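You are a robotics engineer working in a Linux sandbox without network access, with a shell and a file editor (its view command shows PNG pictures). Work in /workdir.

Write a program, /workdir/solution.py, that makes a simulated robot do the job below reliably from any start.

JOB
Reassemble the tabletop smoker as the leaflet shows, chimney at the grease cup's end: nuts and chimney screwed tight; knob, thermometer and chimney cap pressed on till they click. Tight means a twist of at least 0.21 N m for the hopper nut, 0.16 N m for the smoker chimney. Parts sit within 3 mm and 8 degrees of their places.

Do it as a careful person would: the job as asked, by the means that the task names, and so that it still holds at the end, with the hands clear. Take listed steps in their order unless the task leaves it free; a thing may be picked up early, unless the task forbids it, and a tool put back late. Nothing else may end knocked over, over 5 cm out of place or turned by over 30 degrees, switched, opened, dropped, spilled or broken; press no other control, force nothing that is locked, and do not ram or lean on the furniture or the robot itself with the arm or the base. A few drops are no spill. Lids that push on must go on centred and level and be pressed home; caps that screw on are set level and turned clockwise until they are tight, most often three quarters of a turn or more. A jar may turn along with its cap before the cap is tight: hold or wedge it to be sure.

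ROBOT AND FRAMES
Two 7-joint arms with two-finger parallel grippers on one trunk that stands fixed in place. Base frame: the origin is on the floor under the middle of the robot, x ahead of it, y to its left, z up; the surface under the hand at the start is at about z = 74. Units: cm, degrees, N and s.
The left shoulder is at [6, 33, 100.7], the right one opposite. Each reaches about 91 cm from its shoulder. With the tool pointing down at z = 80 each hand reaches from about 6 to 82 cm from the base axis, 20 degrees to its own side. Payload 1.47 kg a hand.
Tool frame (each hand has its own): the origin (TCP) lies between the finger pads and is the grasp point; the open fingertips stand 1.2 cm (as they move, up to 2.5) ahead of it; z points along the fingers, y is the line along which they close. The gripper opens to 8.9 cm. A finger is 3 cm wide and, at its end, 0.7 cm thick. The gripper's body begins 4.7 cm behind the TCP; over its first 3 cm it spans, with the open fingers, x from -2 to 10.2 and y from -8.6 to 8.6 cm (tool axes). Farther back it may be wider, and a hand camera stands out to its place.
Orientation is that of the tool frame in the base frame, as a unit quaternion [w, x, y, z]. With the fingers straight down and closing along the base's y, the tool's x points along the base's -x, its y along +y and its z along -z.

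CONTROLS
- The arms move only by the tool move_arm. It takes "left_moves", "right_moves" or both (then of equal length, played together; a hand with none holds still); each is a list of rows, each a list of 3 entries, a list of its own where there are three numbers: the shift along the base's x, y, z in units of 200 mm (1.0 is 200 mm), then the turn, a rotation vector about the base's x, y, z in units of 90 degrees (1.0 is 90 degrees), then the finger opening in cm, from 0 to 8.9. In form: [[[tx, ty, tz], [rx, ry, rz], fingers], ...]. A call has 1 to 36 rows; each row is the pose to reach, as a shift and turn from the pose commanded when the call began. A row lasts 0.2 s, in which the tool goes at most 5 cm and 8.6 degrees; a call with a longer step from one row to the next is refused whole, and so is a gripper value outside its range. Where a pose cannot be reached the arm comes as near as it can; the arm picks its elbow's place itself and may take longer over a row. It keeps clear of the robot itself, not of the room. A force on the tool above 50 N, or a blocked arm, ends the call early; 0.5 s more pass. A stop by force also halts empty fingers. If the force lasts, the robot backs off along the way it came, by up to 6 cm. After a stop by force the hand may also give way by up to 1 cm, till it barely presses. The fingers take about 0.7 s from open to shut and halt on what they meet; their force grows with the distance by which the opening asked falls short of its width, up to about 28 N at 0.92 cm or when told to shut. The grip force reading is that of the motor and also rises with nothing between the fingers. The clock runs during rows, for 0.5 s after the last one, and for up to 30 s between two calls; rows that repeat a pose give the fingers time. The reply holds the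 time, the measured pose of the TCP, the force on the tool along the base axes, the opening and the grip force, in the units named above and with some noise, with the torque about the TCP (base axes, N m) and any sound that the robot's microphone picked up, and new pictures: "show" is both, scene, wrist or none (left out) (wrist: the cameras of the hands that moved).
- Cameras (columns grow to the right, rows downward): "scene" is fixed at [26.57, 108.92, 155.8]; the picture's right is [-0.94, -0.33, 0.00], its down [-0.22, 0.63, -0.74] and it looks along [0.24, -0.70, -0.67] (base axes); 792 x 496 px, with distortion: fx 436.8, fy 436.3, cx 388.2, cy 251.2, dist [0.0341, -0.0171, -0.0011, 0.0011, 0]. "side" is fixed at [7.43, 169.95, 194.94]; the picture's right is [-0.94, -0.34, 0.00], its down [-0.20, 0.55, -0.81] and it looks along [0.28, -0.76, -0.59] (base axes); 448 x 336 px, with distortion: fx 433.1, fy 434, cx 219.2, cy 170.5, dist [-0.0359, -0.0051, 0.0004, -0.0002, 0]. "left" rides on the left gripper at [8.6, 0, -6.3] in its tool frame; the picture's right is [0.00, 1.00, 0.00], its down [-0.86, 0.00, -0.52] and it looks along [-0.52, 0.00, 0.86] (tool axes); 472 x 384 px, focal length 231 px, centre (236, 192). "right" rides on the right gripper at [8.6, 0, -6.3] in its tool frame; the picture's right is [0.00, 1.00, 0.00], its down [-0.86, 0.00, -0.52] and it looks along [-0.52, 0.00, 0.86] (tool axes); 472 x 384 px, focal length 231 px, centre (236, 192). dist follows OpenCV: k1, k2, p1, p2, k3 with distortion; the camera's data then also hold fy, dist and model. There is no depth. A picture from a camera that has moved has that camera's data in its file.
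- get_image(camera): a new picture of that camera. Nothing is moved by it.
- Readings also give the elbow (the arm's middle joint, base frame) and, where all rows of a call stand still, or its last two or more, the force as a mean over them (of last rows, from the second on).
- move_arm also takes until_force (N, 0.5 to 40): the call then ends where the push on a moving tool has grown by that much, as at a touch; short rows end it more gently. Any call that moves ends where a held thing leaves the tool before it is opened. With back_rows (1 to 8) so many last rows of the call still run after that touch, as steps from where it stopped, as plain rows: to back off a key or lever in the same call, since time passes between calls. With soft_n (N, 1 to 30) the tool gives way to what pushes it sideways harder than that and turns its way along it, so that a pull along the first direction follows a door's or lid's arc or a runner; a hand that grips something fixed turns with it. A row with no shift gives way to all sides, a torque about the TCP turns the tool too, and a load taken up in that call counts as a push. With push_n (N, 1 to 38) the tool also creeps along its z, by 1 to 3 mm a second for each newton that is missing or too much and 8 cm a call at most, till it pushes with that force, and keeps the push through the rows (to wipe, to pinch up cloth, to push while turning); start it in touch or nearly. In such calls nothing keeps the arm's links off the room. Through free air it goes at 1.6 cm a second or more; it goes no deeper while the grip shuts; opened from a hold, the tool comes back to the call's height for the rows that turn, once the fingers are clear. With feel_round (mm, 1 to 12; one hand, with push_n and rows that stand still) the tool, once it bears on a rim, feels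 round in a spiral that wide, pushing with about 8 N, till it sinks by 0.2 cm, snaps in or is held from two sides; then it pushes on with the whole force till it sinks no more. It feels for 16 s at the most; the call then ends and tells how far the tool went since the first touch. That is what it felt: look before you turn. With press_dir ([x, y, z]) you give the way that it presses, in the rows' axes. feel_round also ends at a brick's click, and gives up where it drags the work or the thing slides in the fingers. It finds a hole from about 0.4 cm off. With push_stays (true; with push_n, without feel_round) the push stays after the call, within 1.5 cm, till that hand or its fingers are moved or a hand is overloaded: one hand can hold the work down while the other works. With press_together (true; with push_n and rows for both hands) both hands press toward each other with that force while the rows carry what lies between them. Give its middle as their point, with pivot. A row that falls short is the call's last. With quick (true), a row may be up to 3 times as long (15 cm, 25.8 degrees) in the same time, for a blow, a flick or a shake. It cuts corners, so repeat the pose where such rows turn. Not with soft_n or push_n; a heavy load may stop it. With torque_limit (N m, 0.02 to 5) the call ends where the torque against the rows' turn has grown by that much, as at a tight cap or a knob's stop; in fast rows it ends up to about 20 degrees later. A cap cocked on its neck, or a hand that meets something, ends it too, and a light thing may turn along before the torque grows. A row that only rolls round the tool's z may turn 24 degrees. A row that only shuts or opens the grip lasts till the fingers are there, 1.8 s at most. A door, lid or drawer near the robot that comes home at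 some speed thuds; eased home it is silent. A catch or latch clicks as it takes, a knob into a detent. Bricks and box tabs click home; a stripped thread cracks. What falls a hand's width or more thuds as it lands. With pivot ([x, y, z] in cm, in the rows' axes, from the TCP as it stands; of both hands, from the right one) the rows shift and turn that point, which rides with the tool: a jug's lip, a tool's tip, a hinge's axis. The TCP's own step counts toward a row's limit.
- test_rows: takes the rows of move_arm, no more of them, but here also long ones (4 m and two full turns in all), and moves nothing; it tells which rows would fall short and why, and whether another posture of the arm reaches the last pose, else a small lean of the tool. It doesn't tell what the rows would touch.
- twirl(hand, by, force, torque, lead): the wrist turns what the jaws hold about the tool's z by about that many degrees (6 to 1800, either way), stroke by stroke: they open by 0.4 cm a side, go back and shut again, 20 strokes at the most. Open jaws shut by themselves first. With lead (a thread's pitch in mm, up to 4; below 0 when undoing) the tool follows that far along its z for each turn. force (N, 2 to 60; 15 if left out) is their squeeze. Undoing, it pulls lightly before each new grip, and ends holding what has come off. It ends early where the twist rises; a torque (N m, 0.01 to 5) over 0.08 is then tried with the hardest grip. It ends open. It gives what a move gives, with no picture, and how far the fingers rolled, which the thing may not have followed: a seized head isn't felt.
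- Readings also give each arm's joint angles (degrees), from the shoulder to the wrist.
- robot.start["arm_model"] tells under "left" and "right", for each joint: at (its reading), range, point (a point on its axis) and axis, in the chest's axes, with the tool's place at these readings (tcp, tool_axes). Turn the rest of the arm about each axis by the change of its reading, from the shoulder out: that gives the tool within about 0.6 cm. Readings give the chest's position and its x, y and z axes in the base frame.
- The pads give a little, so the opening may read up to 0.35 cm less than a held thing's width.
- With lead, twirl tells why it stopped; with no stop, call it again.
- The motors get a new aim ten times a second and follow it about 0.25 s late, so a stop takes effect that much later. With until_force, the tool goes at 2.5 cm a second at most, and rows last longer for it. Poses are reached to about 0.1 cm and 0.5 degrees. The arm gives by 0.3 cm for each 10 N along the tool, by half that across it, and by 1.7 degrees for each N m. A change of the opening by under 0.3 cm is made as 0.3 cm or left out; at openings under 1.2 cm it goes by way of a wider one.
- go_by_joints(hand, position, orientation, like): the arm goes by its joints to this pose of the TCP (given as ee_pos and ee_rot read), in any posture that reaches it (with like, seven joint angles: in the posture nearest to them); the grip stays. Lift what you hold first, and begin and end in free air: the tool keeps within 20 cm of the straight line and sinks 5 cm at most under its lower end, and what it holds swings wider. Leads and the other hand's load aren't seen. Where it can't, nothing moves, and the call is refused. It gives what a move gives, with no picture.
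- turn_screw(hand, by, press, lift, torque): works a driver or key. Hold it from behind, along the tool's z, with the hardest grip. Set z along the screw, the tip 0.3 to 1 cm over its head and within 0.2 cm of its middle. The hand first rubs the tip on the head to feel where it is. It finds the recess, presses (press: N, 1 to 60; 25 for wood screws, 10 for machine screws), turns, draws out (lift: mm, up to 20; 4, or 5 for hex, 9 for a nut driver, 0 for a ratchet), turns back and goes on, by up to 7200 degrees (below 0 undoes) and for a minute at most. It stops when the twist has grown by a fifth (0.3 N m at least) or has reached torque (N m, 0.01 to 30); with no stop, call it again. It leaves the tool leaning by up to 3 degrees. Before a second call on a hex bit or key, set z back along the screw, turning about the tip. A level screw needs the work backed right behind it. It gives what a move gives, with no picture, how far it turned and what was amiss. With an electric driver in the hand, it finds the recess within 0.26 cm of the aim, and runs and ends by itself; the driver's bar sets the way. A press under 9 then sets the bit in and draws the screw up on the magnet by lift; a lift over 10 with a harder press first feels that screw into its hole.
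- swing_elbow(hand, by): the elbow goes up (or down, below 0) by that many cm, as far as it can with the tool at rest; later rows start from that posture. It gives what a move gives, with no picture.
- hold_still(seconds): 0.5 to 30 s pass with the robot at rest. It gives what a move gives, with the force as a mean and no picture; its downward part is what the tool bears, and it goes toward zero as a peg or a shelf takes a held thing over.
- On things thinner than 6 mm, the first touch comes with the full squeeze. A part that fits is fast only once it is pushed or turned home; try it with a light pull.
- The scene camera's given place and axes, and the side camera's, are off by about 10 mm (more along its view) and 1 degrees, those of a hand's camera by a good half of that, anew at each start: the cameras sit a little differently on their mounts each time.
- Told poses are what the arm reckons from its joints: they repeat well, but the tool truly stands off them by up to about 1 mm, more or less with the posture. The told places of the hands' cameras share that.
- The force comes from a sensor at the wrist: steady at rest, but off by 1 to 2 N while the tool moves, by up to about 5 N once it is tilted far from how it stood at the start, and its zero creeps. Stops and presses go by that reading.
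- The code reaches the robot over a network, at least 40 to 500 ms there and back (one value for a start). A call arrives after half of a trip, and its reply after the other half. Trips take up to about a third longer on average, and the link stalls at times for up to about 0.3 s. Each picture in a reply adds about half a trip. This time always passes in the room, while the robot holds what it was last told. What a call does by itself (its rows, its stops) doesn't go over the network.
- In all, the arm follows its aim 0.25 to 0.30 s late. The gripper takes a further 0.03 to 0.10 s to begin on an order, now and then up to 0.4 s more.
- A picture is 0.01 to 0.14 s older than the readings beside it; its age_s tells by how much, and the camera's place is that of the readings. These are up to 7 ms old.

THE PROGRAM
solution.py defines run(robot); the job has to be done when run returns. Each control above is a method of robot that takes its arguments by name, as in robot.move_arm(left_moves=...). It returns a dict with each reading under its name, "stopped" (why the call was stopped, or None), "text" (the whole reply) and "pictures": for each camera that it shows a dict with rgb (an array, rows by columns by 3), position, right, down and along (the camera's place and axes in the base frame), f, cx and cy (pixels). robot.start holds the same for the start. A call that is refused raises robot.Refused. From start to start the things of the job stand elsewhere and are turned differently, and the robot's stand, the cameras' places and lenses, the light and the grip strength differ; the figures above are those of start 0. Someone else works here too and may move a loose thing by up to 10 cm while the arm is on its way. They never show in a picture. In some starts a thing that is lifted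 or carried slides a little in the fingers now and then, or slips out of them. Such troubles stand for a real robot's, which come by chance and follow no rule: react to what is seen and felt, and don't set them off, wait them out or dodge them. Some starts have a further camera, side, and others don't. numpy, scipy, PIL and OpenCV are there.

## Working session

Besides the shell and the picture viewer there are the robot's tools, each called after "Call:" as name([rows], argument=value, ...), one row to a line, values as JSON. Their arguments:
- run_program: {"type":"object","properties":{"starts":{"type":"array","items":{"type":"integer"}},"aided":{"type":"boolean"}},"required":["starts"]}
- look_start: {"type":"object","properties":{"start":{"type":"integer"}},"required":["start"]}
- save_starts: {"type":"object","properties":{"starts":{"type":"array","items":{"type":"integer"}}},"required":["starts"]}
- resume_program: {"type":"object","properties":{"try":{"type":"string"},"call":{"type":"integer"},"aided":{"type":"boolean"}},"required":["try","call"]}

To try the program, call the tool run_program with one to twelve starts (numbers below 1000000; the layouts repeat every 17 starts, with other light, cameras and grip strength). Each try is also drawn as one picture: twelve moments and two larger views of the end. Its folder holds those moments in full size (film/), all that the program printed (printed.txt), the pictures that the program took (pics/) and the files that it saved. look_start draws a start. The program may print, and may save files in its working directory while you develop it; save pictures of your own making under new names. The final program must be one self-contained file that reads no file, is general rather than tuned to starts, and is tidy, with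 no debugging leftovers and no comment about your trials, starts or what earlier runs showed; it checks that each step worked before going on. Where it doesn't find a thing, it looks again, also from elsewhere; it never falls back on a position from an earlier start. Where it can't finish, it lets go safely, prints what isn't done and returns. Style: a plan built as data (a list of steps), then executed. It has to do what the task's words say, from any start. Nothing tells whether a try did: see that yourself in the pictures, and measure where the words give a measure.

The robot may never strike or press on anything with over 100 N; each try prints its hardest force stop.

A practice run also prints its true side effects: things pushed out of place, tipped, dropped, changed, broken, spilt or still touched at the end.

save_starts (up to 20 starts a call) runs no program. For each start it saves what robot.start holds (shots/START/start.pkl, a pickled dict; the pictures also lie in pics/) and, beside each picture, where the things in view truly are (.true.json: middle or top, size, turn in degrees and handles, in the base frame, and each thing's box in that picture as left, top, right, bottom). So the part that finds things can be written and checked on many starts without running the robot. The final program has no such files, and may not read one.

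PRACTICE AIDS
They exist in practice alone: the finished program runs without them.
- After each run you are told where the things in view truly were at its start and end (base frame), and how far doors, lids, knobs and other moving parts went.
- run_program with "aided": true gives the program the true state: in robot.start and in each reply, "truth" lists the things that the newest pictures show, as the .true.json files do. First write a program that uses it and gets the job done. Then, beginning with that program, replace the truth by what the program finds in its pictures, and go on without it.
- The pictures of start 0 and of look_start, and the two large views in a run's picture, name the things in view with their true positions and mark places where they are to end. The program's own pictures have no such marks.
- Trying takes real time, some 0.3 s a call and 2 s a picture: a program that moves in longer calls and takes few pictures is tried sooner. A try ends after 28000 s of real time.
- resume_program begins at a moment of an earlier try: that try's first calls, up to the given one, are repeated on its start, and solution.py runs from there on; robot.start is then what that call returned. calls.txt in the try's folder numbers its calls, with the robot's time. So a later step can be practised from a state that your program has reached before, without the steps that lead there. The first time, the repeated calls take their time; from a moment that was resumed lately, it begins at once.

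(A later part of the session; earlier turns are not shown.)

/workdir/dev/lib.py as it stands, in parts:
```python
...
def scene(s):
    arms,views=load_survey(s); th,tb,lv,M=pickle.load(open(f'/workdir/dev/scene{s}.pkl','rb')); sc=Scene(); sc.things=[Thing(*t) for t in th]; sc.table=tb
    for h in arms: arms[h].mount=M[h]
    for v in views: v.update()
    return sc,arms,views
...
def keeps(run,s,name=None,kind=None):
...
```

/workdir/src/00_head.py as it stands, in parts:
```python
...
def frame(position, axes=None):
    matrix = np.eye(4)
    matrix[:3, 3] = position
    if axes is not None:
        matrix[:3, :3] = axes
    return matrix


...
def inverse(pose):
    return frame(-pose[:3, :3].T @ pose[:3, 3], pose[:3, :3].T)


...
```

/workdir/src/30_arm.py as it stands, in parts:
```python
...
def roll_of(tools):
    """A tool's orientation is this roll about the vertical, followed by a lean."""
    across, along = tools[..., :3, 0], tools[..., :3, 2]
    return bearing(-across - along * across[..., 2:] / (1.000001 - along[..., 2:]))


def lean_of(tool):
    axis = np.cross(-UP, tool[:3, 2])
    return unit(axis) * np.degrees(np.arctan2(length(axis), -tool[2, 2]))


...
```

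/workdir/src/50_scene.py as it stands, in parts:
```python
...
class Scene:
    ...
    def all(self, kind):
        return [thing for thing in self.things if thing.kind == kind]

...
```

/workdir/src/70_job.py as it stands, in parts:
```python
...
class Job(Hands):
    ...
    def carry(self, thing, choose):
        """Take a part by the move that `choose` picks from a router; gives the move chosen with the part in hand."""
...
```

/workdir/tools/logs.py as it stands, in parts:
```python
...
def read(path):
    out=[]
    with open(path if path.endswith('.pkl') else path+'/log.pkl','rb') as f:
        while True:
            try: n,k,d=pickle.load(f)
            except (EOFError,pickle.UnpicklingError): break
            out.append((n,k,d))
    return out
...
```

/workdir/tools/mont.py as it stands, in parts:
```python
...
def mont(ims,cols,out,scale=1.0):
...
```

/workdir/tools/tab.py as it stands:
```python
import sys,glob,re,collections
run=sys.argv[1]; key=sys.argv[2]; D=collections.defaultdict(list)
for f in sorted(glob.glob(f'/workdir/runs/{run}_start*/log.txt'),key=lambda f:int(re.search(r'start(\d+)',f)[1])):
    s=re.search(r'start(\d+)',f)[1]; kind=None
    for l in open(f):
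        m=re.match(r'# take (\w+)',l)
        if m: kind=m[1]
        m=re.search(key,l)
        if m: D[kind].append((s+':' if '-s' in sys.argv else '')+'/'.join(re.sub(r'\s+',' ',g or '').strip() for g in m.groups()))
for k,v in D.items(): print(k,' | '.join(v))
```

```bash
cd /workdir && grep '^#' runs/014_start45/log.txt | grep -v 'STROKE\|CREEP' | cut -c1-170
```

```text
# FOUND [('hood', 0.7), ('smoker', 0.52)]
# FOUND [('baffle', 0.62), ('pan', 0.6), ('cover', 0.56), ('stand', 0.52), ('grate', 0.52), ('hopper', 0.48), ('grate', 0.46), ('cradle', 0.46), ('guard', 0.53)]
# FOUND [('leaflet', 0.57)]
# FOUND [('cap', 0.61), ('fan', 0.54), ('plate', 0.49), ('nut', 0.49), ('motor', 0.46), ('pot', 0.45), ('nut', 0.44), ('cup', 0.47), ('thermometer', 0.44), ('knob', 0.45)
# FOUND [('auger', 0.62)]
# HEMMED ['thermometer']
# take thermometer left tilt 30 cost 7.3
# REFINE thermometer score 0.51 moved [-0.01  0.04 -0.01] at [77.88  4.55 75.9 ]
# gap 4.11 of 4.20 force [-0.69  1.03  0.41]
# SLIDE thermometer [-0.03 -0.03 -0.08 -0.   -0.    0.  ] [-0.06 -0.03 -0.05  0.   -0.   -0.  ]
# DOWN thermometer short 0.01 tilt 30 [46. 31.]
# take knob right tilt 8 cost 3.2
# REFINE knob score 0.60 moved [0.06 0.05 0.  ] at [ 43.49 -11.5   74.85]
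# gap 2.93 of 2.95 force [-0.1   0.08  0.34]
# SLIDE knob [ 0.02 -0.03  0.   -0.    0.    0.  ] [ 0.04 -0.03 -0.05  0.    0.   -0.  ]
# HOST smoker edges 0.48 [0.06 0.05 0.01] tilt 8
# SEAT knob short 1.13 [ 0.   0.1 -0.4]
# TOUCH [0.17 0.  ] 1.22
# TOUCH [0.09 0.15] 1.22
# TOUCH [-0.08  0.15] 0.88
# TOUCH [-0.17  0.  ] 1.22
# TOUCH [-0.09 -0.15] 1.21
# TOUCH [ 0.09 -0.15] 1.21
# TOUCH [0.33 0.09] 1.20
# TOUCH [0.24 0.24] 1.19
# TOUCH [0.09 0.33] 1.22
# TOUCH [-0.09  0.33] 1.21
# TOUCH [-0.24  0.24] 1.21
# TOUCH [-0.33  0.09] 1.21
# TOUCH [-0.33 -0.09] 1.22
# TOUCH [-0.24 -0.24] 1.20
# TOUCH [-0.09 -0.33] 1.20
# TOUCH [ 0.09 -0.33] 1.19
# TOUCH [ 0.24 -0.24] 1.19
# TOUCH [ 0.33 -0.09] 1.18
# SEARCH knob touch_about short 1.18 [ 0.34 -0.02]
# SEARCH knob feel_round short 0.09 [-0.06 -0.08]
# PRESS knob 30 True 0.10
# take fan right tilt 0 cost 2.7
# REFINE fan score 0.73 moved [ 0.02  0.06 -0.02] at [31.53  4.49 76.73]
# gap 2.00 of 2.00 force [-0.34  0.    0.09]
# SLIDE fan [-0.02  0.08  0.03  0.    0.   -0.  ] [ 0.04  0.07 -0.01 -0.    0.   -0.  ]
# HOST smoker edges 0.60 [-0.09 -0.1  -0.  ] tilt 0
# SEAT fan short 0.01 [-0.2  0.1  0. ]
# REFINE fan score 0.64 moved [-0.   -0.25  0.11] at [ 68.16 -19.59  83.87]
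# CHECK fan [ 0.04 -0.24  0.12] [-0.5 -0.7 -0.9]
# take motor right tilt 8 cost 3.4
# REFINE motor score 0.59 moved [ 0.01  0.12 -0.03] at [43.13 -0.76 76.2 ]
# gap 3.81 of 3.80 force [0.85 0.24 0.3 ]
# SLIDE motor [-0.02  0.02  0.01  0.   -0.   -0.  ] [-0.    0.05  0.03 -0.    0.   -0.  ]
# HOST smoker edges 0.55 [ 0.    0.16 -0.  ] tilt 8
# SEAT motor short -0.05 [ 0.1  0.3 -2.9]
# REFINE motor score 0.61 moved [-0.07 -0.1   0.08] at [ 59.92 -19.22  83.26]
# CHECK motor [-0.05 -0.06  0.02] [-1.6  0.5 -0.2]
# take auger right tilt 7 cost 3.4
# REFINE auger score 0.56 moved [ 0.05  0.22 -0.34] at [32.36 -9.69 75.2 ]
# gap 2.49 of 2.48 force [-0.18  0.13  0.43]
# SLIDE auger [-0.03  0.09  0.04  0.    0.25  0.  ] [-0.01  0.09 -0.01  0.    0.42  0.  ]
# HOST smoker edges 0.58 [ 0.   -0.12 -0.01] tilt 8
# SEAT auger short -0.05 [0.2 0.2 0. ]
# REFINE auger score 0.55 moved [-0.03  0.04  0.01] at [ 59.96 -10.5   79.82]
# CHECK auger [ 0.02  0.04 -0.05] [0.1 0.  0.1]
# take hopper right tilt 0 cost 0.1
# REFINE hopper score 0.62 moved [ 0.07  0.05 -0.02] at [ 52.79 -30.27  78.45]
# gap 0.24 of 0.28 force [-0.24 -0.86  0.22]
# SLIDE hopper [ 0.03  0.    0.02  0.   -0.16  0.  ] [-0.   -0.04  0.05 -0.   -0.   -0.  ]
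# HOST smoker edges 0.63 [0.07 0.03 0.01] tilt 0
# SEAT hopper short 0.01 [ 1.   0.  -0.6]
# REFINE hopper score 0.65 moved [-0.02 -0.07 -0.05] at [ 60.   -10.58  85.84]
# CHECK hopper [-0.01 -0.1  -0.03] [-0.3  0.1  0.1]
# take nut right tilt 0 cost 1.4
# REFINE nut score 0.77 moved [ 0.02  0.02 -0.  ] at [ 40.71 -40.27  74.67]
# gap 2.93 of 2.90 force [-0.02  0.01 -0.21]
# TROUBLE the nut slipped out of the fingers
# FIND nut [(0.58, array([ 45.2, -37.9,  74. ]), 0, False)]
# take nut right tilt 0 cost 1.4
# REFINE nut score 0.45 moved [-0.05 -0.04 -0.03] at [ 45.13 -37.95  74.67]
# gap 2.84 of 2.90 force [ 0.18 -0.17 -0.42]
# SLIDE nut [ 0.05 -0.01 -0.01  0.    0.    0.  ] [ 0.04  0.   -0.03  0.    0.   -0.  ]
# HOST smoker edges 0.59 [ 0.03  0.02 -0.01] tilt 0
# SEAT nut short 1.61 [-0.6 -0.3 -0.3]
# TOUCH [0.17 0.  ] 1.71
# TOUCH [0.09 0.15] 1.72
# TOUCH [-0.08  0.15] 1.72
# SEARCH nut touch_about short 0.02 [-0.13 -0.01]
# SCREW nut right span 170 tilt 0 high 0.02
# TROUBLE the nut does not get tight
# SCREW nut right span 170 tilt 0 high 0.00
# TROUBLE the nut does not get tight
# SCREW nut right span 170 tilt 0 high 0.00
# TROUBLE the nut does not get tight
# GAVEUP nut the nut does not get tight
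# take nut right tilt 0 cost 0.1
# REFINE nut score 0.81 moved [ 0.03  0.04 -0.01] at [ 37.76 -30.03  74.67]
# gap 2.84 of 2.90 force [ 0.05 -0.05 -0.77]
# SLIDE nut [ 0.02  0.03 -0.06 -0.    0.    0.  ] [ 0.01  0.02 -0.03 -0.    0.    0.  ]
# HOST smoker edges 0.60 [-0.05  0.02 -0.  ] tilt 0
# SEAT nut short 0.67 [ 0.4 -0.1 -0.9]
# SCREW nut right span 170 tilt 0 high 0.67
# take guard right tilt 0 cost 0.2
# REFINE guard score 0.64 moved [ 0.12  0.06 -0.01] at [ 61.08 -54.46  75.16]
# gap 0.40 of 0.39 force [0.1  0.   0.43]
# SLIDE guard [-0.01  0.04 -0.04 -0.    0.06  0.  ] [-0.03  0.01 -0.07  0.    0.22 -0.  ]
# HOST hopper edges 0.65 [-0.06  0.07  0.01] tilt 0
# SEAT guard short 0.02 [-0.3  0.  -0.4]
# REFINE guard score 0.58 moved [ 0.02 -0.02 -0.04] at [ 59.98 -10.59  88.66]
# CHECK guard [ 0.03 -0.06 -0.02] [ 0.1  0.6 -0.1]
# take cover right tilt 0 cost 0.1
# REFINE cover score 0.79 moved [ 0.04 -0.   -0.  ] at [ 46.96 -50.55  75.65]
# gap 2.35 of 2.33 force [-0.06 -0.02 -0.49]
# SLIDE cover [-0.02  0.    0.01 -0.   -0.29 -0.  ] [ 0.    0.02  0.02 -0.    0.09 -0.  ]
# HOST hopper edges 0.73 [ 0.02 -0.04  0.  ] tilt 0
# SEAT cover short -0.15 [-0.4 -0.6  0.9]
# REFINE cover score 0.77 moved [-0.   -0.06  0.05] at [ 60.03 -10.62  91.57]
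# CHECK cover [ 0.06 -0.05 -0.1 ] [-0.1  0.2  0.4]
# take cup left tilt 8 cost 2.3
# REFINE cup score 0.56 moved [0.03 0.02 0.04] at [39.79  7.23 76.39]
# gap 4.40 of 4.35 force [-1.06 -0.4   0.85]
# SLIDE cup [-0.06  0.02  0.21 -0.    0.    0.  ] [-0.01 -0.01  0.18 -0.    0.    0.  ]
# HOST smoker edges 0.47 [-0.12  0.    0.02] tilt 8
# SEAT cup short -0.19 [-1.4 -0.1  1.2]
# REFINE cup score 0.67 moved [-0.13 -0.1   0.32] at [59.87 25.72 79.29]
# CHECK cup [-0.12 -0.13  0.13] [-1.  1. -0.]
# take pot left tilt 0 cost 1.2
# REFINE pot score 0.46 moved [0.   0.03 0.03] at [39.26 25.91 75.8 ]
# gap 5.61 of 5.58 force [-0.72 -1.25  0.76]
# SLIDE pot [ 0.04  0.02  0.02 -0.   -0.    0.  ] [ 0.07 -0.    0.01  0.    0.    0.  ]
# HOST smoker edges 0.60 [-0.02  0.02  0.02] tilt 0
# SEAT pot short 0.07 [-1.  -0.6  0.5]
# REFINE pot score 0.60 moved [-0.07  0.02 -0.04] at [59.96  9.03 78.83]
# CHECK pot [-0.    0.05  0.03] [1.6 0.4 0. ]
# take plate left tilt 0 cost 4.2
# REFINE plate score 0.63 moved [-0.    0.07 -0.01] at [37.73 16.6  75.91]
# gap 0.99 of 1.00 force [-0.65 -0.57  0.57]
# SLIDE plate [ 0.08  0.05 -0.07 -0.   -0.    0.  ] [ 0.04  0.05 -0.02  0.    0.   -0.  ]
# HOST pot edges 0.82 [ 0.03 -0.13  0.01] tilt 0
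# SEAT plate short -0.08 [-0.7 -0.9  0.9]
# REFINE plate score 0.51 moved [-0.06 -0.12  0.07] at [59.89  8.78 79.35]
# CHECK plate [-0.09 -0.19 -0.01] [-0.6  0.4 -0. ]
# take baffle left tilt 0 cost 0.6
# REFINE baffle score 0.61 moved [-0.01  0.07  0.  ] at [36.84 39.53 77.1 ]
# gap 0.40 of 0.39 force [-1.4  -0.78  1.14]
# SLIDE baffle [ 0.05 -0.01  0.46  0.   -0.93 -0.  ] [ 0.05 -0.02  0.47 -0.   -0.4   0.  ]
# HOST smoker edges 0.66 [-0.01 -0.02 -0.01] tilt 0
# SEAT baffle short 0.34 [-1.  -1.1 -0.6]
# TOUCH [0.17 0.  ] 0.32
# TOUCH [0.09 0.15] 0.34
# TOUCH [-0.08  0.15] 0.36
# TOUCH [-0.17  0.  ] 0.37
# TOUCH [-0.09 -0.15] 0.35
# TOUCH [ 0.09 -0.15] 0.37
# TOUCH [0.33 0.09] 0.37
# TOUCH [0.24 0.24] 0.38
# TOUCH [0.09 0.33] 0.39
# TOUCH [-0.09  0.33] 0.48
# TOUCH [-0.24  0.24] 0.47
# TOUCH [-0.33  0.09] 0.50
# TOUCH [-0.33 -0.09] 0.56
# TOUCH [-0.24 -0.24] 0.41
# TOUCH [-0.09 -0.33] 0.53
# TOUCH [ 0.09 -0.33] 0.67
# TOUCH [ 0.24 -0.24] 0.46
# TOUCH [ 0.33 -0.09] 0.52
# SEARCH baffle touch_about short 0.52 [ 0.33 -0.05]
# SEARCH baffle feel_round short 0.35 [0.22 0.18]
# SLIDE baffle [-0.01 -0.04  0.03 -0.    0.04 -0.  ] [ 0.01 -0.02  0.05  0.   -0.35 -0.  ]
# HOST smoker edges 0.67 [-0.   -0.02  0.01] tilt 0
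# SEAT baffle short 0.34 [-1.4 -0.8 -1. ]
# TOUCH [0.17 0.  ] 0.34
# TOUCH [0.09 0.15] 0.35
# TOUCH [-0.08  0.15] 0.35
# TOUCH [-0.17  0.  ] 0.32
# TOUCH [-0.09 -0.15] 0.34
# TOUCH [ 0.09 -0.15] 0.35
# TOUCH [0.33 0.09] 0.41
# TOUCH [0.24 0.24] 0.34
# TOUCH [0.09 0.33] 0.61
# TOUCH [-0.09  0.33] 0.92
# TOUCH [-0.24  0.24] 0.75
# TOUCH [-0.33  0.09] 0.58
# TOUCH [-0.33 -0.09] 0.52
# TOUCH [-0.24 -0.24] 0.74
# TOUCH [-0.09 -0.33] 0.86
# TOUCH [ 0.09 -0.33] 0.83
# TOUCH [ 0.24 -0.24] 0.90
# TOUCH [ 0.33 -0.09] 0.46
# SEARCH baffle touch_about short 0.46 [ 0.28 -0.09]
# SEARCH baffle feel_round short 0.34 [-0.18 -0.13]
# TROUBLE the baffle does not go into its place
# SLIDE baffle [-0.14 -0.05  0.43  0.    0.37 -0.  ] [-0.16 -0.04  0.53  0.    0.36 -0.  ]
# DOWN baffle short -0.05 tilt 0 [40.  1.]
# take baffle right tilt 0 cost 2.4
# REFINE baffle score 0.51 moved [ 0.07 -0.11 -0.1 ] at [40.07  0.89 77.  ]
# gap 0.40 of 0.39 force [ 0.01 -0.02  0.16]
# SLIDE baffle [ 0.18  0.01 -0.03 -0.   -0.24 -0.  ] [ 0.12 -0.03 -0.05  0.   -0.2   0.  ]
# HOST smoker edges 0.62 [ 0.    0.07 -0.03] tilt 0
# SEAT baffle short -0.04 [ 0.2  0.  -3.2]
# REFINE baffle score 0.75 moved [ 0.01 -0.09  0.  ] at [59.89  8.91 80.06]
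# CHECK baffle [-0.04 -0.16 -0.03] [-0.4 -0.2 -0. ]
# take pan left tilt 0 cost 1.2
# REFINE pan score 0.58 moved [-0.    0.01  0.02] at [57.94 43.13 74.91]
# gap 0.40 of 0.39 force [-2.15 -1.28  0.75]
# SLIDE pan [ 0.03  0.08  0.83 -0.    0.11  0.  ] [-0.    0.05  0.3   0.    0.57  0.  ]
# HOST smoker edges 0.55 [0.06 0.   0.  ] tilt 0
# SEAT pan short 0.36 [-1.3 -1.3 -2.1]
# TOUCH [0.17 0.  ] 0.35
# TOUCH [0.09 0.15] 0.33
# TOUCH [-0.08  0.15] 0.34
# TOUCH [-0.17  0.  ] 0.35
# TOUCH [-0.09 -0.15] 0.36
# TOUCH [ 0.09 -0.15] 0.35
# TOUCH [0.33 0.09] 0.34
# TOUCH [0.24 0.24] 0.36
# TOUCH [0.09 0.33] 0.34
# TOUCH [-0.09  0.33] 0.33
# TOUCH [-0.24  0.24] 0.33
# TOUCH [-0.33  0.09] 0.37
# TOUCH [-0.33 -0.09] 0.33
# TOUCH [-0.24 -0.24] 0.34
# TOUCH [-0.09 -0.33] 0.34
# TOUCH [ 0.09 -0.33] 0.35
# TOUCH [ 0.24 -0.24] 0.35
# TOUCH [ 0.33 -0.09] 0.36
# SEARCH pan touch_about short 0.36 [ 0.41 -0.14]
# SEARCH pan feel_round short 0.28 [-0.19 -0.22]
# SLIDE pan [ 0.03  0.06  0.42  0.    0.27 -0.  ] [ 0.03  0.09  0.41  0.    0.53 -0.  ]
# HOST smoker edges 0.62 [-0.07 -0.    0.01] tilt 0
# TROUBLE the pan slipped out of the fingers
# FIND pan [(0.41, array([90.3, -7. , 80.5]), 17, True)]
# TROUBLE no arm can bring the pan to its place
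# TROUBLE no arm can bring the pan to its place
# TROUBLE no arm can bring the pan to its place
# GAVEUP pan no arm can bring the pan to its place
# take grate right tilt 8 cost 2.0
# REFINE grate score 0.66 moved [0.06 0.08 0.11] at [ 74.81 -34.73  75.28]
# gap 0.40 of 0.39 force [-0.41  0.06 -0.05]
# SLIDE grate [-0.03  0.01 -0.01  0.    0.03  0.  ] [-0.02 -0.02  0.01  0.    0.1  -0.  ]
# HOST smoker edges 0.44 [ 0.07 -0.13 -0.02] tilt 8
# SEAT grate short 0.07 [ 0.   0.1 -3.5]
# REFINE grate score 0.70 moved [-0.55 -0.01  0.03] at [59.48  2.62 86.85]
# CHECK grate [-0.53  0.07  0.1 ] [-0.2  0.2 -0.1]
# TROUBLE the grate lies askew
# take grate left tilt 0 cost 0.8
# REFINE grate score 0.62 moved [ 0.5  -0.02  0.07] at [59.97  2.6  86.92]
# gap 0.40 of 0.39 force [-1.71 -0.43  1.08]
# SLIDE grate [ 0.06  0.02  0.04  0.    0.01 -0.  ] [ 0.05  0.06  0.03 -0.   -0.02  0.  ]
# HOST smoker edges 0.44 [-0.05 -0.04  0.01] tilt 0
# SEAT grate short 0.15 [-1.9 -0.7 -2.4]
# REFINE grate score 0.61 moved [ 0.58 -0.    0.01] at [60.62  2.48 86.91]
# CHECK grate [ 0.66 -0.04  0.15] [-0.3  0.  -0.4]
# TROUBLE the grate lies askew
# take grate left tilt 0 cost 0.2
# REFINE grate score 0.63 moved [-0.52 -0.01  0.02] at [60.11  2.46 86.94]
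# gap 0.40 of 0.39 force [-1.67 -0.8   0.92]
# SLIDE grate [-0.02  0.03  0.01  0.    0.06 -0.  ] [-0.04 -0.01  0.02 -0.   -0.05  0.  ]
# HOST smoker edges 0.40 [ 0.    0.12 -0.01] tilt 0
# SEAT grate short 0.22 [-2.4 -0.5  0.5]
# REFINE grate score 0.64 moved [-0.08 -0.04 -0.03] at [59.87  2.56 86.94]
# CHECK grate [-0.09 -0.08  0.18] [-0.3 -0.   0.2]
# take grate right tilt 30 cost 4.2
# REFINE grate score 0.67 moved [0.05 0.02 0.11] at [ 80.71 -51.08  75.28]
# gap 0.40 of 0.39 force [-0.03  0.31 -0.11]
# SLIDE grate [-0.    0.02  0.01  0.    0.    0.  ] [-0.    0.01  0.01  0.    0.11 -0.  ]
# HOST smoker edges 0.51 [ 0.02 -0.05  0.01] tilt 30
# SEAT grate short 0.17 [ 0.5  0.1 -3.1]
# REFINE grate score 0.69 moved [ 0.07 -0.03 -0.04] at [60.02 15.32 86.89]
# CHECK grate [ 0.04 -0.02  0.13] [-0.5  0.2  0.1]
# take hood left tilt 21 cost 9.5
# REFINE hood score 0.73 moved [-0.01  0.01 -0.  ] at [83.42 50.5  79.54]
# gap 1.36 of 1.36 force [-1.98 -0.54  1.03]
# SLIDE hood [ 0.04  0.    0.01  0.43  0.07 -0.04] [ 0.04 -0.    0.03  0.41  0.06 -0.07]
# HOST smoker edges 0.00 [0. 0. 0.] tilt 22
# SEAT hood short 0.04 [-2.7  0.1 -5.1]
# REFINE hood score 0.74 moved [ 0.04 -0.09 -0.03] at [60.07  8.93 92.35]
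# CHECK hood [ 0.07 -0.06  0.01] [-0.3  0.   0.1]
# take thermometer left tilt 0 cost 0.7
# REFINE thermometer score 0.42 moved [-0.15 -0.03 -0.  ] at [45.85 30.97 75.91]
# gap 4.11 of 4.20 force [-1.64 -0.93  0.19]
# SLIDE thermometer [ 0.01  0.07  0.07  0.   -0.    0.  ] [-0.    0.04  0.09  0.   -0.   -0.  ]
# HOST hood edges 0.65 [ 0.01  0.03 -0.02] tilt 0
# SEAT thermometer short 2.03 [-0.2 -0.7 -0.6]
# PRESS thermometer 30 True 0.77
# take chimney left tilt 30 cost 5.4
# REFINE chimney score 0.41 moved [ 0.08  0.11 -0.02] at [39.1  50.77 75.76]
# gap 3.61 of 3.60 force [-0.94 -2.37  0.03]
# SLIDE chimney [-0.09  0.   -0.05 -0.   -0.   -0.  ] [-0.11  0.01 -0.07  0.   -0.   -0.  ]
# DOWN chimney short 1.95 tilt 60 [46.  3.]
# take chimney left tilt 14 cost 3.8
# REFINE chimney score 0.04 moved [ 0.    0.18 -0.  ] at [46.    3.18 78.2 ]
# TROUBLE the chimney is not where it was
# FIND chimney [(0.49, array([41.1, -9.6, 75.8]), 90, False), (0.49, array([41.2, -9.5, 76. ]), 92, True)]
# take chimney left tilt 52 cost 5.9
# REFINE chimney score 0.37 moved [ 0.03  0.07 -0.02] at [38.39 -6.24 75.79]
# gap 3.61 of 3.60 force [-2.64  1.38  1.02]
# SLIDE chimney [ 0.06 -0.04  0.09 -0.    0.    0.  ] [ 0.03 -0.04  0.12 -0.    0.    0.  ]
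# DOWN chimney short 0.11 tilt 38 [52. 35.]
# take chimney left tilt 0 cost 0.0
# REFINE chimney score 0.45 moved [-0.06 -0.02  0.  ] at [51.94 34.98 78.2 ]
# gap 3.61 of 3.60 force [-1.63 -0.75  2.43]
# SLIDE chimney [ 0.02  0.02 -0.04  0.   -0.   -0.  ] [ 0.05  0.04 -0.05  0.    0.   -0.  ]
# HOST hood edges 0.68 [0.01 0.   0.02] tilt 0
# SEAT chimney short 1.20 [-1.9 -0.8  0.1]
# TOUCH [0.17 0.  ] 1.34
# TOUCH [0.09 0.15] 1.28
# SEARCH chimney touch_about short 0.76 [-0.07  0.13]
# SCREW chimney left span 160 tilt 0 high 0.76
```

```bash
cd /workdir && for s in 36 37 42; do echo == $s; grep -m1 -A12 '^# take thermometer' runs/014_start$s/log.txt | sed 's/wrist_torque[^|]*|//; s/gripper_force[^|]*|//' | cut -c1-330 | tail -8; done
```

```text
== 36
43 [211] move_arm {'left_moves': 2, 'quick': True} time_s: 94.0 | ee_pos: [80.79, 18.72, 90.53] | wrist_force: [-0.2, 0.0, -0.9] |  opening: 8.88 |  joint angles: [-2.1, 64.5, 40.8, 38.8, -41.7, 71.9, 23.7]
44 [213] move_arm {'left_moves': 2, 'show': 'wrist'} time_s: 95.0 | ee_pos: [80.8, 18.74, 90.58] | wrist_force: [0.0, -0.1, -0.5] | mean force: [-0.02, -0.12, -0.54] |  opening: 8.88 |  joint angles: [-2.1, 64.3, 40.8, 39.0, -41.8, 71.8, 23.8]
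# REFINE thermometer score 0.49 moved [ 0.   -0.09 -0.01] at [80.98 18.63 76.03]
45 [216] move_arm {'left_moves': 4} time_s: 97.0 | ee_pos: [80.79, 18.59, 90.59] | wrist_force: [-0.2, 0.0, -0.5] | mean force: [-0.2, -0.16, -0.48] |  opening: 5.8 |  joint angles: [-2.0, 64.4, 40.9, 38.8, -41.8, 71.8, 23.3]
46 [222] move_arm {'left_moves': 25, 'until_force': 7} time_s: 102.6 | ee_pos: [80.78, 18.63, 80.74] | wrist_force: [-0.2, 0.0, -0.1] |  opening: 5.8 |  joint angles: [-5.4, 69.1, 40.4, 48.3, -46.0, 60.4, 27.6] | stopped in row 25 (left hand): the force on the tool changed by as much as was asked; the commanded pose now lies on 
# TROUBLE the fingers met something on their way down to the thermometer
47 [224] move_arm {'left_moves': 6} time_s: 104.4 | ee_pos: [80.77, 18.62, 86.72] | wrist_force: [-0.1, 0.3, -0.4] |  opening: 5.8 |  joint angles: [-4.4, 65.1, 41.0, 45.2, -43.4, 66.3, 25.6]
48 [227] move_arm {'left_moves': 4, 'quick': True} time_s: 106.8 | ee_pos: [76.01, 18.84, 91.69] | wrist_force: [-0.7, 0.0, -0.6] |  opening: 8.88 |  joint angles: [-29.7, 45.4, 51.7, 90.4, -49.8, 33.6, 19.3]
== 37
42 [151] move_arm {'left_moves': 2, 'quick': True} time_s: 88.4 | ee_pos: [82.47, 7.24, 88.15] | wrist_force: [0.1, 0.0, -0.2] |  opening: 8.89 |  joint angles: [8.7, 69.9, 38.7, 36.0, -50.7, 60.1, 35.3]
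43 [153] move_arm {'left_moves': 2, 'show': 'wrist'} time_s: 89.4 | ee_pos: [82.51, 7.27, 88.11] | wrist_force: [0.1, 0.4, -0.5] | mean force: [0.02, 0.23, -0.55] |  opening: 8.89 |  joint angles: [8.7, 69.8, 38.6, 36.2, -50.8, 59.9, 35.4]
# REFINE thermometer score 0.38 moved [ 0.02 -0.01 -0.  ] at [82.9   7.2  75.95]
44 [156] move_arm {'left_moves': 4} time_s: 91.3 | ee_pos: [82.63, 7.21, 88.05] | wrist_force: [0.4, 0.0, -0.5] | mean force: [0.42, 0.01, -0.52] |  opening: 5.81 |  joint angles: [9.4, 70.8, 38.5, 34.2, -50.6, 60.4, 34.8]
45 [162] move_arm {'left_moves': 20, 'until_force': 7} time_s: 95.2 | ee_pos: [82.65, 7.14, 82.34] | wrist_force: [-0.1, -0.1, 0.2] |  opening: 5.81 |  joint angles: [8.9, 74.1, 36.2, 37.1, -51.1, 54.6, 37.0] | stopped in row 17 (left hand): the force on the tool changed by as much as was asked; the commanded pose now lies on th
# TROUBLE the fingers met something on their way down to the thermometer
46 [165] move_arm {'left_moves': 6} time_s: 97.0 | ee_pos: [82.71, 7.21, 88.39] | wrist_force: [0.2, 0.3, -0.6] |  opening: 5.81 |  joint angles: [10.3, 70.8, 36.6, 32.9, -48.4, 60.6, 33.9]
47 [169] move_arm {'left_moves': 2, 'quick': True} time_s: 98.3 | ee_pos: [77.93, 7.43, 91.53] | wrist_force: [0.0, 0.3, -0.4] |  opening: 8.89 |  joint angles: [-10.6, 52.3, 46.3, 74.2, -52.0, 40.1, 26.1]
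== 42
42 [159] move_arm {'left_moves': 2, 'show': 'wrist'} time_s: 95.9 | ee_pos: [68.86, 14.48, 90.36] | wrist_force: [-0.3, 0.3, 0.2] | mean force: [-0.25, 0.26, 0.11] |  opening: 8.89 |  joint angles: [-140.6, -37.8, 149.3, 81.6, 18.8, 58.7, 6.5]
43 [161] move_arm {'left_moves': 2, 'quick': True} time_s: 97.1 | ee_pos: [74.96, 14.37, 90.5] | wrist_force: [-0.4, 0.2, 0.2] |  opening: 8.89 |  joint angles: [-147.8, -52.9, 147.8, 56.2, 24.9, 69.0, 5.5]
44 [163] move_arm {'left_moves': 2, 'show': 'wrist'} time_s: 98.1 | ee_pos: [74.97, 14.38, 90.42] | wrist_force: [-0.4, 0.2, 0.1] | mean force: [-0.27, 0.23, 0.1] |  opening: 8.89 |  joint angles: [-147.7, -52.8, 147.8, 56.6, 25.0, 68.7, 5.4]
# REFINE thermometer score 0.37 moved [ 0.03 -0.08 -0.01] at [75.12 14.34 75.98]
45 [166] move_arm {'left_moves': 4} time_s: 100.1 | ee_pos: [74.97, 14.39, 90.43] | wrist_force: [-0.2, 0.3, 0.1] | mean force: [-0.23, 0.24, 0.03] |  opening: 5.8 |  joint angles: [-147.9, -52.6, 147.9, 56.8, 25.3, 68.5, 5.1]
46 [172] move_arm {'left_moves': 25, 'until_force': 7} time_s: 106.0 | ee_pos: [75.02, 14.22, 80.04] | wrist_force: [-0.2, 0.4, 0.3] |  opening: 5.8 |  joint angles: [-145.8, -59.6, 147.5, 63.0, 30.2, 57.3, 2.6] | stopped in row 25 (left hand): the force on the tool changed by as much as was asked; the commanded pose now lies on
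# TROUBLE the fingers met something on their way down to the thermometer
47 [175] move_arm {'left_moves': 6} time_s: 107.8 | ee_pos: [74.93, 14.25, 86.12] | wrist_force: [-0.3, 0.2, -0.2] |  opening: 5.8 |  joint angles: [-145.1, -55.7, 144.7, 60.5, 29.5, 64.0, 3.2]
```

```bash
cd /workdir && for s in 37 45 47 49; do echo == $s; grep -B4 'slipped out' runs/014_start$s/log.txt | sed 's/wrist_torque[^|]*|//; s/joint angles[^|]*//' | cut -c1-400; done; python tools/tab.py 014 '^# CHECK \w+ (.*)' -s | grep '^fan'; python tools/tab.py 014 '^# SEAT \w+ short (\S+)' -s;  grep -c SHORTFALL runs/014*/log.txt | tr '\n' ' '
```

```text
== 37
167 [539] move_arm {'right_moves': 2, 'show': 'wrist'} time_s: 327.6 | ee_pos: [44.02, -19.29, 77.6] | wrist_force: [-0.1, -0.1, 0.4] | mean force: [-0.15, -0.13, 0.32] |  opening: 2.45 | gripper_force: 27.0 | 
# gap 2.45 of 2.48 force [-0.15 -0.13  0.32]
168 [542] move_arm {'right_moves': 5, 'until_force': 15} time_s: 329.3 | ee_pos: [44.04, -19.27, 79.6] | wrist_force: [0.1, 0.1, -0.5] |  opening: 2.45 | gripper_force: 26.6 | 
169 [544] move_arm {'right_moves': 15, 'quick': False} time_s: 330.9 | ee_pos: [47.07, -17.04, 89.06] | wrist_force: [0.0, -0.1, -0.2] |  opening: 1.15 | gripper_force: 0.1 | | stopped in row 5 (right hand): the held thing left the tool; the commanded pose is now the measured one
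# TROUBLE the auger slipped out of the fingers
== 45
223 [727] move_arm {'right_moves': 2, 'show': 'wrist'} time_s: 452.3 | ee_pos: [40.75, -40.2, 76.7] | wrist_force: [-0.1, -0.3, -0.2] | mean force: [-0.02, 0.01, -0.21] |  opening: 2.93 | gripper_force: 28.4 | 
# gap 2.93 of 2.90 force [-0.02  0.01 -0.21]
224 [729] move_arm {'right_moves': 5, 'until_force': 15} time_s: 454.1 | ee_pos: [40.76, -40.17, 78.71] | wrist_force: [-0.1, -0.1, -0.8] |  opening: 2.93 | gripper_force: 28.0 | 
225 [732] move_arm {'right_moves': 15, 'quick': False} time_s: 455.9 | ee_pos: [48.65, -30.15, 87.72] | wrist_force: [0.1, -0.1, -0.3] |  opening: 1.56 | gripper_force: 0.1 | | stopped in row 6 (right hand): the held thing left the tool; the commanded pose is now the measured one
# TROUBLE the nut slipped out of the fingers
--
# HOST smoker edges 0.62 [-0.07 -0.    0.01] tilt 0
814 [3403] move_arm {'left_moves': 4} time_s: 1869.7 | ee_pos: [59.97, 9.07, 92.34] | wrist_force: [-1.6, -0.8, -3.5] | mean force: [-1.63, -0.88, -3.47] |  opening: 0.4 | gripper_force: 26.0 | 
815 [3405] move_arm {'left_moves': 1, 'until_force': 7} time_s: 1870.5 | ee_pos: [60.11, 9.14, 92.22] | wrist_force: [-1.6, -0.8, -3.5] |  opening: 0.4 | gripper_force: 26.5 | 
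816 [3407] move_arm {'left_moves': 36, 'until_force': 4} time_s: 1872.1 | ee_pos: [60.02, 8.96, 91.68] | wrist_force: [-1.7, -0.9, 0.4] |  opening: 0.0 | gripper_force: 23.0 | | stopped in row 6 (left hand): the held thing left the tool; the commanded pose is now the measured one
# TROUBLE the pan slipped out of the fingers
== 47
44 [159] move_arm {'right_moves': 1} time_s: 95.0 | ee_pos: [28.41, -48.31, 76.78] | wrist_force: [0.0, 0.1, 0.0] | mean force: [0.04, 0.06, 0.12] |  opening: 2.97 | gripper_force: 28.0 | 
45 [161] move_arm {'right_moves': 2, 'show': 'wrist'} time_s: 96.1 | ee_pos: [28.41, -48.31, 76.78] | wrist_force: [0.0, 0.2, 0.0] | mean force: [0.03, 0.08, 0.12] |  opening: 2.97 | gripper_force: 28.3 | 
# gap 2.97 of 2.95 force [0.03 0.08 0.12]
46 [165] move_arm {'right_moves': 5, 'until_force': 15} time_s: 97.8 | ee_pos: [28.46, -48.37, 78.88] | wrist_force: [-0.2, 0.2, 0.1] |  opening: 1.68 | gripper_force: 0.1 | | stopped in row 5 (right hand): the held thing left the tool; the commanded pose is now the measured one
# TROUBLE the knob slipped out of the fingers
== 49
70 [250] move_arm {'right_moves': 2, 'show': 'wrist'} time_s: 160.8 | ee_pos: [39.33, 2.72, 80.13] | wrist_force: [0.1, -0.1, 0.5] | mean force: [0.06, 0.0, 0.59] |  opening: 2.01 | gripper_force: 28.1 | 
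# gap 2.01 of 2.00 force [0.06 0.   0.59]
71 [253] move_arm {'right_moves': 5, 'until_force': 15} time_s: 162.8 | ee_pos: [39.24, 2.76, 82.07] | wrist_force: [-0.4, 0.0, -0.1] |  opening: 2.01 | gripper_force: 27.7 | 
72 [256] move_arm {'right_moves': 24, 'quick': False} time_s: 164.5 | ee_pos: [39.3, 2.68, 95.1] | wrist_force: [0.1, -0.2, -0.3] |  opening: 0.78 | gripper_force: 0.1 | | heard: thud | stopped in row 5 (right hand): the held thing left the tool; the commanded pose is now the measured one
# TROUBLE the fan slipped out of the fingers
fan 34:[-0.23 0.78 -0.25] [17.5 3.5 -0.4] | 34:[ 0.1 -0.51 -0.09] [-5.7 -0.5 -1. ] | 34:[-0.2 0.39 0.12] [ 4.3 1.1 -0.3] | 36:[ 0.14 0.5 -0.03] [ 4.6 -1.8 0.4] | 36:[-0.28 0.31 -0.15] [2.4 2.4 0.5] | 37:[-0.34 -0.2 0.2 ] [0.3 4.4 0.3] | 39:[ 0.53 -0.12 0.35] [ 4.1 -4.9 -0.6] | 39:[-0.27 -0.38 -0.24] [-4.2 2.2 0. ] | 39:[-0.21 0.06 -0.33] [-0.1 1.9 0.4] | 40:[ 0.22 -0.33 -0.12] [-3.6 -1.9 0.3] | 41:[-0.19 -0.33 -0.24] [-2.4 2. -0. ] | 41:[-0.33 -0.44 -0.3 ] [-4.1 3. -0.5] | 41:[-0.22 -0.37 -0.42] [-2.6 2. -0.3] | 41:[-0.24 0.52 0.22] [ 5.8 2.6 -1. ] | 42:[ 0.23 -0.38 -0.24] [-3.8 -2.7 0. ] | 45:[ 0.04 -0.24 0.12] [-0.5 -0.7 -0.9] | 47:[ 0.02 -0.23 0.14] [-0.3 -0.8 -0.4] | 50:[-0.06 -0.5 0.36] [-2.7 0. -0.6] | 50:[ 0.26 0.34 -0.01] [ 3.9 -3.1 0.3]
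knob 34:0.89 | 36:0.13 | 37:0.07 | 39:1.03 | 40:0.11 | 41:1.16 | 42:0.08 | 45:1.13 | 46:0.17 | 47:0.08 | 49:0.16 | 50:1.03
fan 34:0.08 | 34:0.63 | 34:0.64 | 34:0.02 | 34:0.94 | 36:-0.07 | 36:1.00 | 36:1.04 | 37:0.02 | 39:0.94 | 39:0.49 | 39:0.55 | 40:-0.12 | 41:0.14 | 41:0.55 | 41:-0.21 | 41:0.47 | 42:0.01 | 42:0.89 | 42:0.92 | 45:0.01 | 47:1.42 | 47:2.40 | 47:0.00 | 50:0.02 | 50:1.45 | 50:1.57 | 50:0.01
motor 34:0.77 | 36:0.17 | 37:-0.00 | 39:0.09 | 40:0.01 | 41:-0.05 | 42:-0.04 | 45:-0.05 | 46:0.01 | 47:0.04 | 49:0.02 | 50:-0.07
auger 34:-0.05 | 39:-0.04 | 42:-0.05 | 45:-0.05 | 46:0.05 | 49:-0.01 | 50:-0.02
hopper 34:-0.04 | 36:-0.11 | 37:-0.06 | 39:-0.15 | 40:-0.18 | 41:-0.04 | 42:-0.03 | 45:0.01 | 46:-0.03 | 47:-0.01 | 49:-0.13 | 50:-0.21
nut 34:1.76 | 36:1.85 | 37:0.80 | 39:0.78 | 39:0.84 | 40:0.76 | 41:0.74 | 42:0.81 | 45:1.61 | 45:0.67 | 46:0.81 | 47:1.69 | 47:0.80 | 49:0.91 | 50:0.90
guard 45:0.02
cover 45:-0.15
cup 45:-0.19
pot 45:0.07
plate 45:-0.08
baffle 45:0.34 | 45:0.34 | 45:-0.04
pan 45:0.36
grate 45:0.07 | 45:0.15 | 45:0.22 | 45:0.17
hood 45:0.04
thermometer 45:2.03
chimney 45:1.20
runs/014_start34/log.txt:0 runs/014_start36/log.txt:0 runs/014_start37/log.txt:0 runs/014_start39/log.txt:0 runs/014_start40/log.txt:0 runs/014_start41/log.txt:0 runs/014_start42/log.txt:0 runs/014_start45/log.txt:0 runs/014_start46/log.txt:0 runs/014_start47/log.txt:0 runs/014_start49/log.txt:0 runs/014_start50/log.txt:0 
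```

```bash
cd /workdir && cat tools/logs.py; cat > dev/t.py <<'E'
from dev.lib import *
for s in (36,37,42,45):
    L=read(f'runs/014_start{s}'); K=keeps('014',s,'survey')[0]; sm=K.scene.all('smoker')[0].pose
    calls=[(n,k,d) for n,k,d in L if n!='keep'][1:]
    for i,(n,k,d) in enumerate(calls[:110]):
        if isinstance(d,dict) and k.get('until_force')==7 and d['left_ee_pos'][0]>72 and 'left_moves' in k:
            P=frame(d['left_ee_pos'],Rotation.from_quat(np.roll(d['left_ee_rot'],-1)).as_matrix())
            edge=carry(sm,[[x,9.31,13.44] for x in np.linspace(-13,13,105)]); e=carry(inverse(P),edge)
            print(s,i+1,bool(d['stopped']),P[:3,3],'lean',lean_of(P).round(),'roll %.0f'%roll_of(P),'edge in tool at y=-4,0,4:',[e[np.abs(e[:,1]-y).argmin()].round(2).tolist() for y in(-4,0,4)], d['left_elbow'])
print(calls[45][2]['text'][-300:])
E
python -m dev.t; ls runs/014_start42 runs/014_start42/film
```

```text
import pickle, cv2, glob, json, numpy as np
def read(path):
    out=[]
    with open(path if path.endswith('.pkl') else path+'/log.pkl','rb') as f:
        while True:
            try: n,k,d=pickle.load(f)
            except (EOFError,pickle.UnpicklingError): break
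            out.append((n,k,d))
    return out
def decode(d):
    d=dict(d); d['pictures']={c:{**p,'rgb':cv2.imdecode(p['rgb'],1)} for c,p in d['pictures'].items()}; return d
def survey(s):
    return glob.glob(f'/workdir/runs/009_start{s}') + glob.glob(f'/workdir/runs/01[01]_start{s}')
def truth(s):
    out={}
    for f in glob.glob(f'/workdir/shots/{s%17}/**/*.true.json',recursive=True):
        t=json.load(open(f))
        for o in (t if isinstance(t,list) else t.get('things',t)): out[(o['name'],tuple(o.get('middle',o.get('top'))))]=o
    return list(out.values())
36 46 True [80.78 18.63 80.74] lean [ -0. -14.   0.] roll 180 edge in tool at y=-4,0,4: [[-4.72, -3.99, -8.17], [-4.7, 0.01, -8.17], [-4.68, 4.01, -8.16]] [35.0, 32.3, 107.39]
36 60 True [80.8  18.67 80.75] lean [ -0. -14.   0.] roll -180 edge in tool at y=-4,0,4: [[-4.72, -3.97, -8.17], [-4.72, 0.03, -8.16], [-4.73, 4.03, -8.15]] [34.11, 28.09, 109.41]
36 73 True [80.73 18.63 80.74] lean [ -0. -14.   0.] roll 180 edge in tool at y=-4,0,4: [[-4.64, -3.99, -8.18], [-4.62, 0.01, -8.18], [-4.6, 4.01, -8.17]] [33.89, 27.9, 109.6]
36 86 True [80.72 18.68 80.73] lean [ -0. -14.   0.] roll -180 edge in tool at y=-4,0,4: [[-4.64, -3.95, -8.17], [-4.64, 0.05, -8.16], [-4.64, 4.05, -8.15]] [33.9, 27.7, 109.51]
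37 45 True [82.65  7.14 82.34] lean [  0. -25.   0.] roll -180 edge in tool at y=-4,0,4: [[-5.38, -4.12, -8.16], [-5.38, -0.12, -8.16], [-5.38, 3.88, -8.16]] [34.51, 25.41, 104.69]
37 59 True [82.69  7.21 82.35] lean [  0. -25.   0.] roll -180 edge in tool at y=-4,0,4: [[-5.44, -4.08, -8.14], [-5.45, -0.08, -8.14], [-5.47, 3.92, -8.14]] [33.78, 23.6, 105.69]
37 72 True [82.64  7.24 82.34] lean [  0. -25.   0.] roll -180 edge in tool at y=-4,0,4: [[-5.39, -4.05, -8.13], [-5.4, -0.05, -8.13], [-5.42, 3.95, -8.13]] [33.79, 23.59, 105.8]
37 85 True [82.65  7.21 82.33] lean [  0. -25.   0.] roll -180 edge in tool at y=-4,0,4: [[-5.43, -4.05, -8.13], [-5.42, -0.05, -8.13], [-5.42, 3.95, -8.13]] [33.81, 23.7, 105.78]
42 46 True [75.02 14.22 80.04] lean [ 0. -8.  0.] roll 180 edge in tool at y=-4,0,4: [[-4.64, -4.07, -8.17], [-4.63, -0.07, -8.18], [-4.63, 3.93, -8.19]] [30.29, 19.89, 111.7]
42 59 True [75.01 14.35 80.07] lean [-0. -8.  0.] roll -180 edge in tool at y=-4,0,4: [[-4.61, -3.89, -8.18], [-4.61, 0.11, -8.16], [-4.62, 4.11, -8.13]] [30.3, 20.0, 111.91]
42 72 True [74.98 14.24 80.09] lean [ 0. -8.  0.] roll 180 edge in tool at y=-4,0,4: [[-4.62, -4.03, -8.12], [-4.6, -0.03, -8.13], [-4.58, 3.97, -8.13]] [30.31, 19.8, 111.69]
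42 85 True [74.99 14.32 80.09] lean [ 0. -8.  0.] roll 180 edge in tool at y=-4,0,4: [[-4.6, -3.99, -8.12], [-4.59, 0.01, -8.14], [-4.59, 4.01, -8.15]] [30.21, 19.6, 111.63]
45 43 False [77.88  4.79 79.54] lean [-30.  -5.   0.] roll 100 edge in tool at y=-4,0,4: [[-11.99, 5.54, -16.04], [-11.99, 5.54, -16.04], [-11.99, 5.54, -16.04]] [35.41, 29.5, 103.8]
pening: 8.89
right_gripper_force: 0.0
right_joint angles: [-51.1, -23.4, 5.8, 127.8, 2.7, 75.3, -26.4]
right_elbow: [2.1, -27.41, 129.7]
left joints allow a turn about the tool's z of: [120.0, -250.0]
chest position: [0.01, 0.0, 100.71]
chest axes: [[1.0, 0.0, 0.0], [0.0, 1.0, 0.0], [0.0, 0.0, 1.0]]
runs/014_start42:
calls.txt
film
film.png
log.pkl
log.txt
pics
printed.txt
solution.py

runs/014_start42/film:
00_0s.png
01_22s.png
02_59s.png
03_100s.png
04_136s.png
05_178s.png
06_253s.png
07_319s.png
08_399s.png
09_495s.png
10_679s.png
11_782s.png
```

```bash
cd /workdir && python - <<'E'
import cv2
from tools.mont import mont
ims=[cv2.imread(f'runs/014_start42/film/{n}') for n in ('03_100s.png','04_136s.png')]+[cv2.imread(f'runs/014_start37/film/{n}') for n in sorted(__import__('os').listdir('runs/014_start37/film'))[3:5]]
print([i.shape for i in ims]); mont(ims,2,'v/a.png')
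E
ls runs/014_start42/pics | head -5
```

```text
[(400, 640, 3), (400, 640, 3), (400, 640, 3), (400, 640, 3)]
000_left.json
000_left.png
000_right.json
000_right.png
000_scene.json
```

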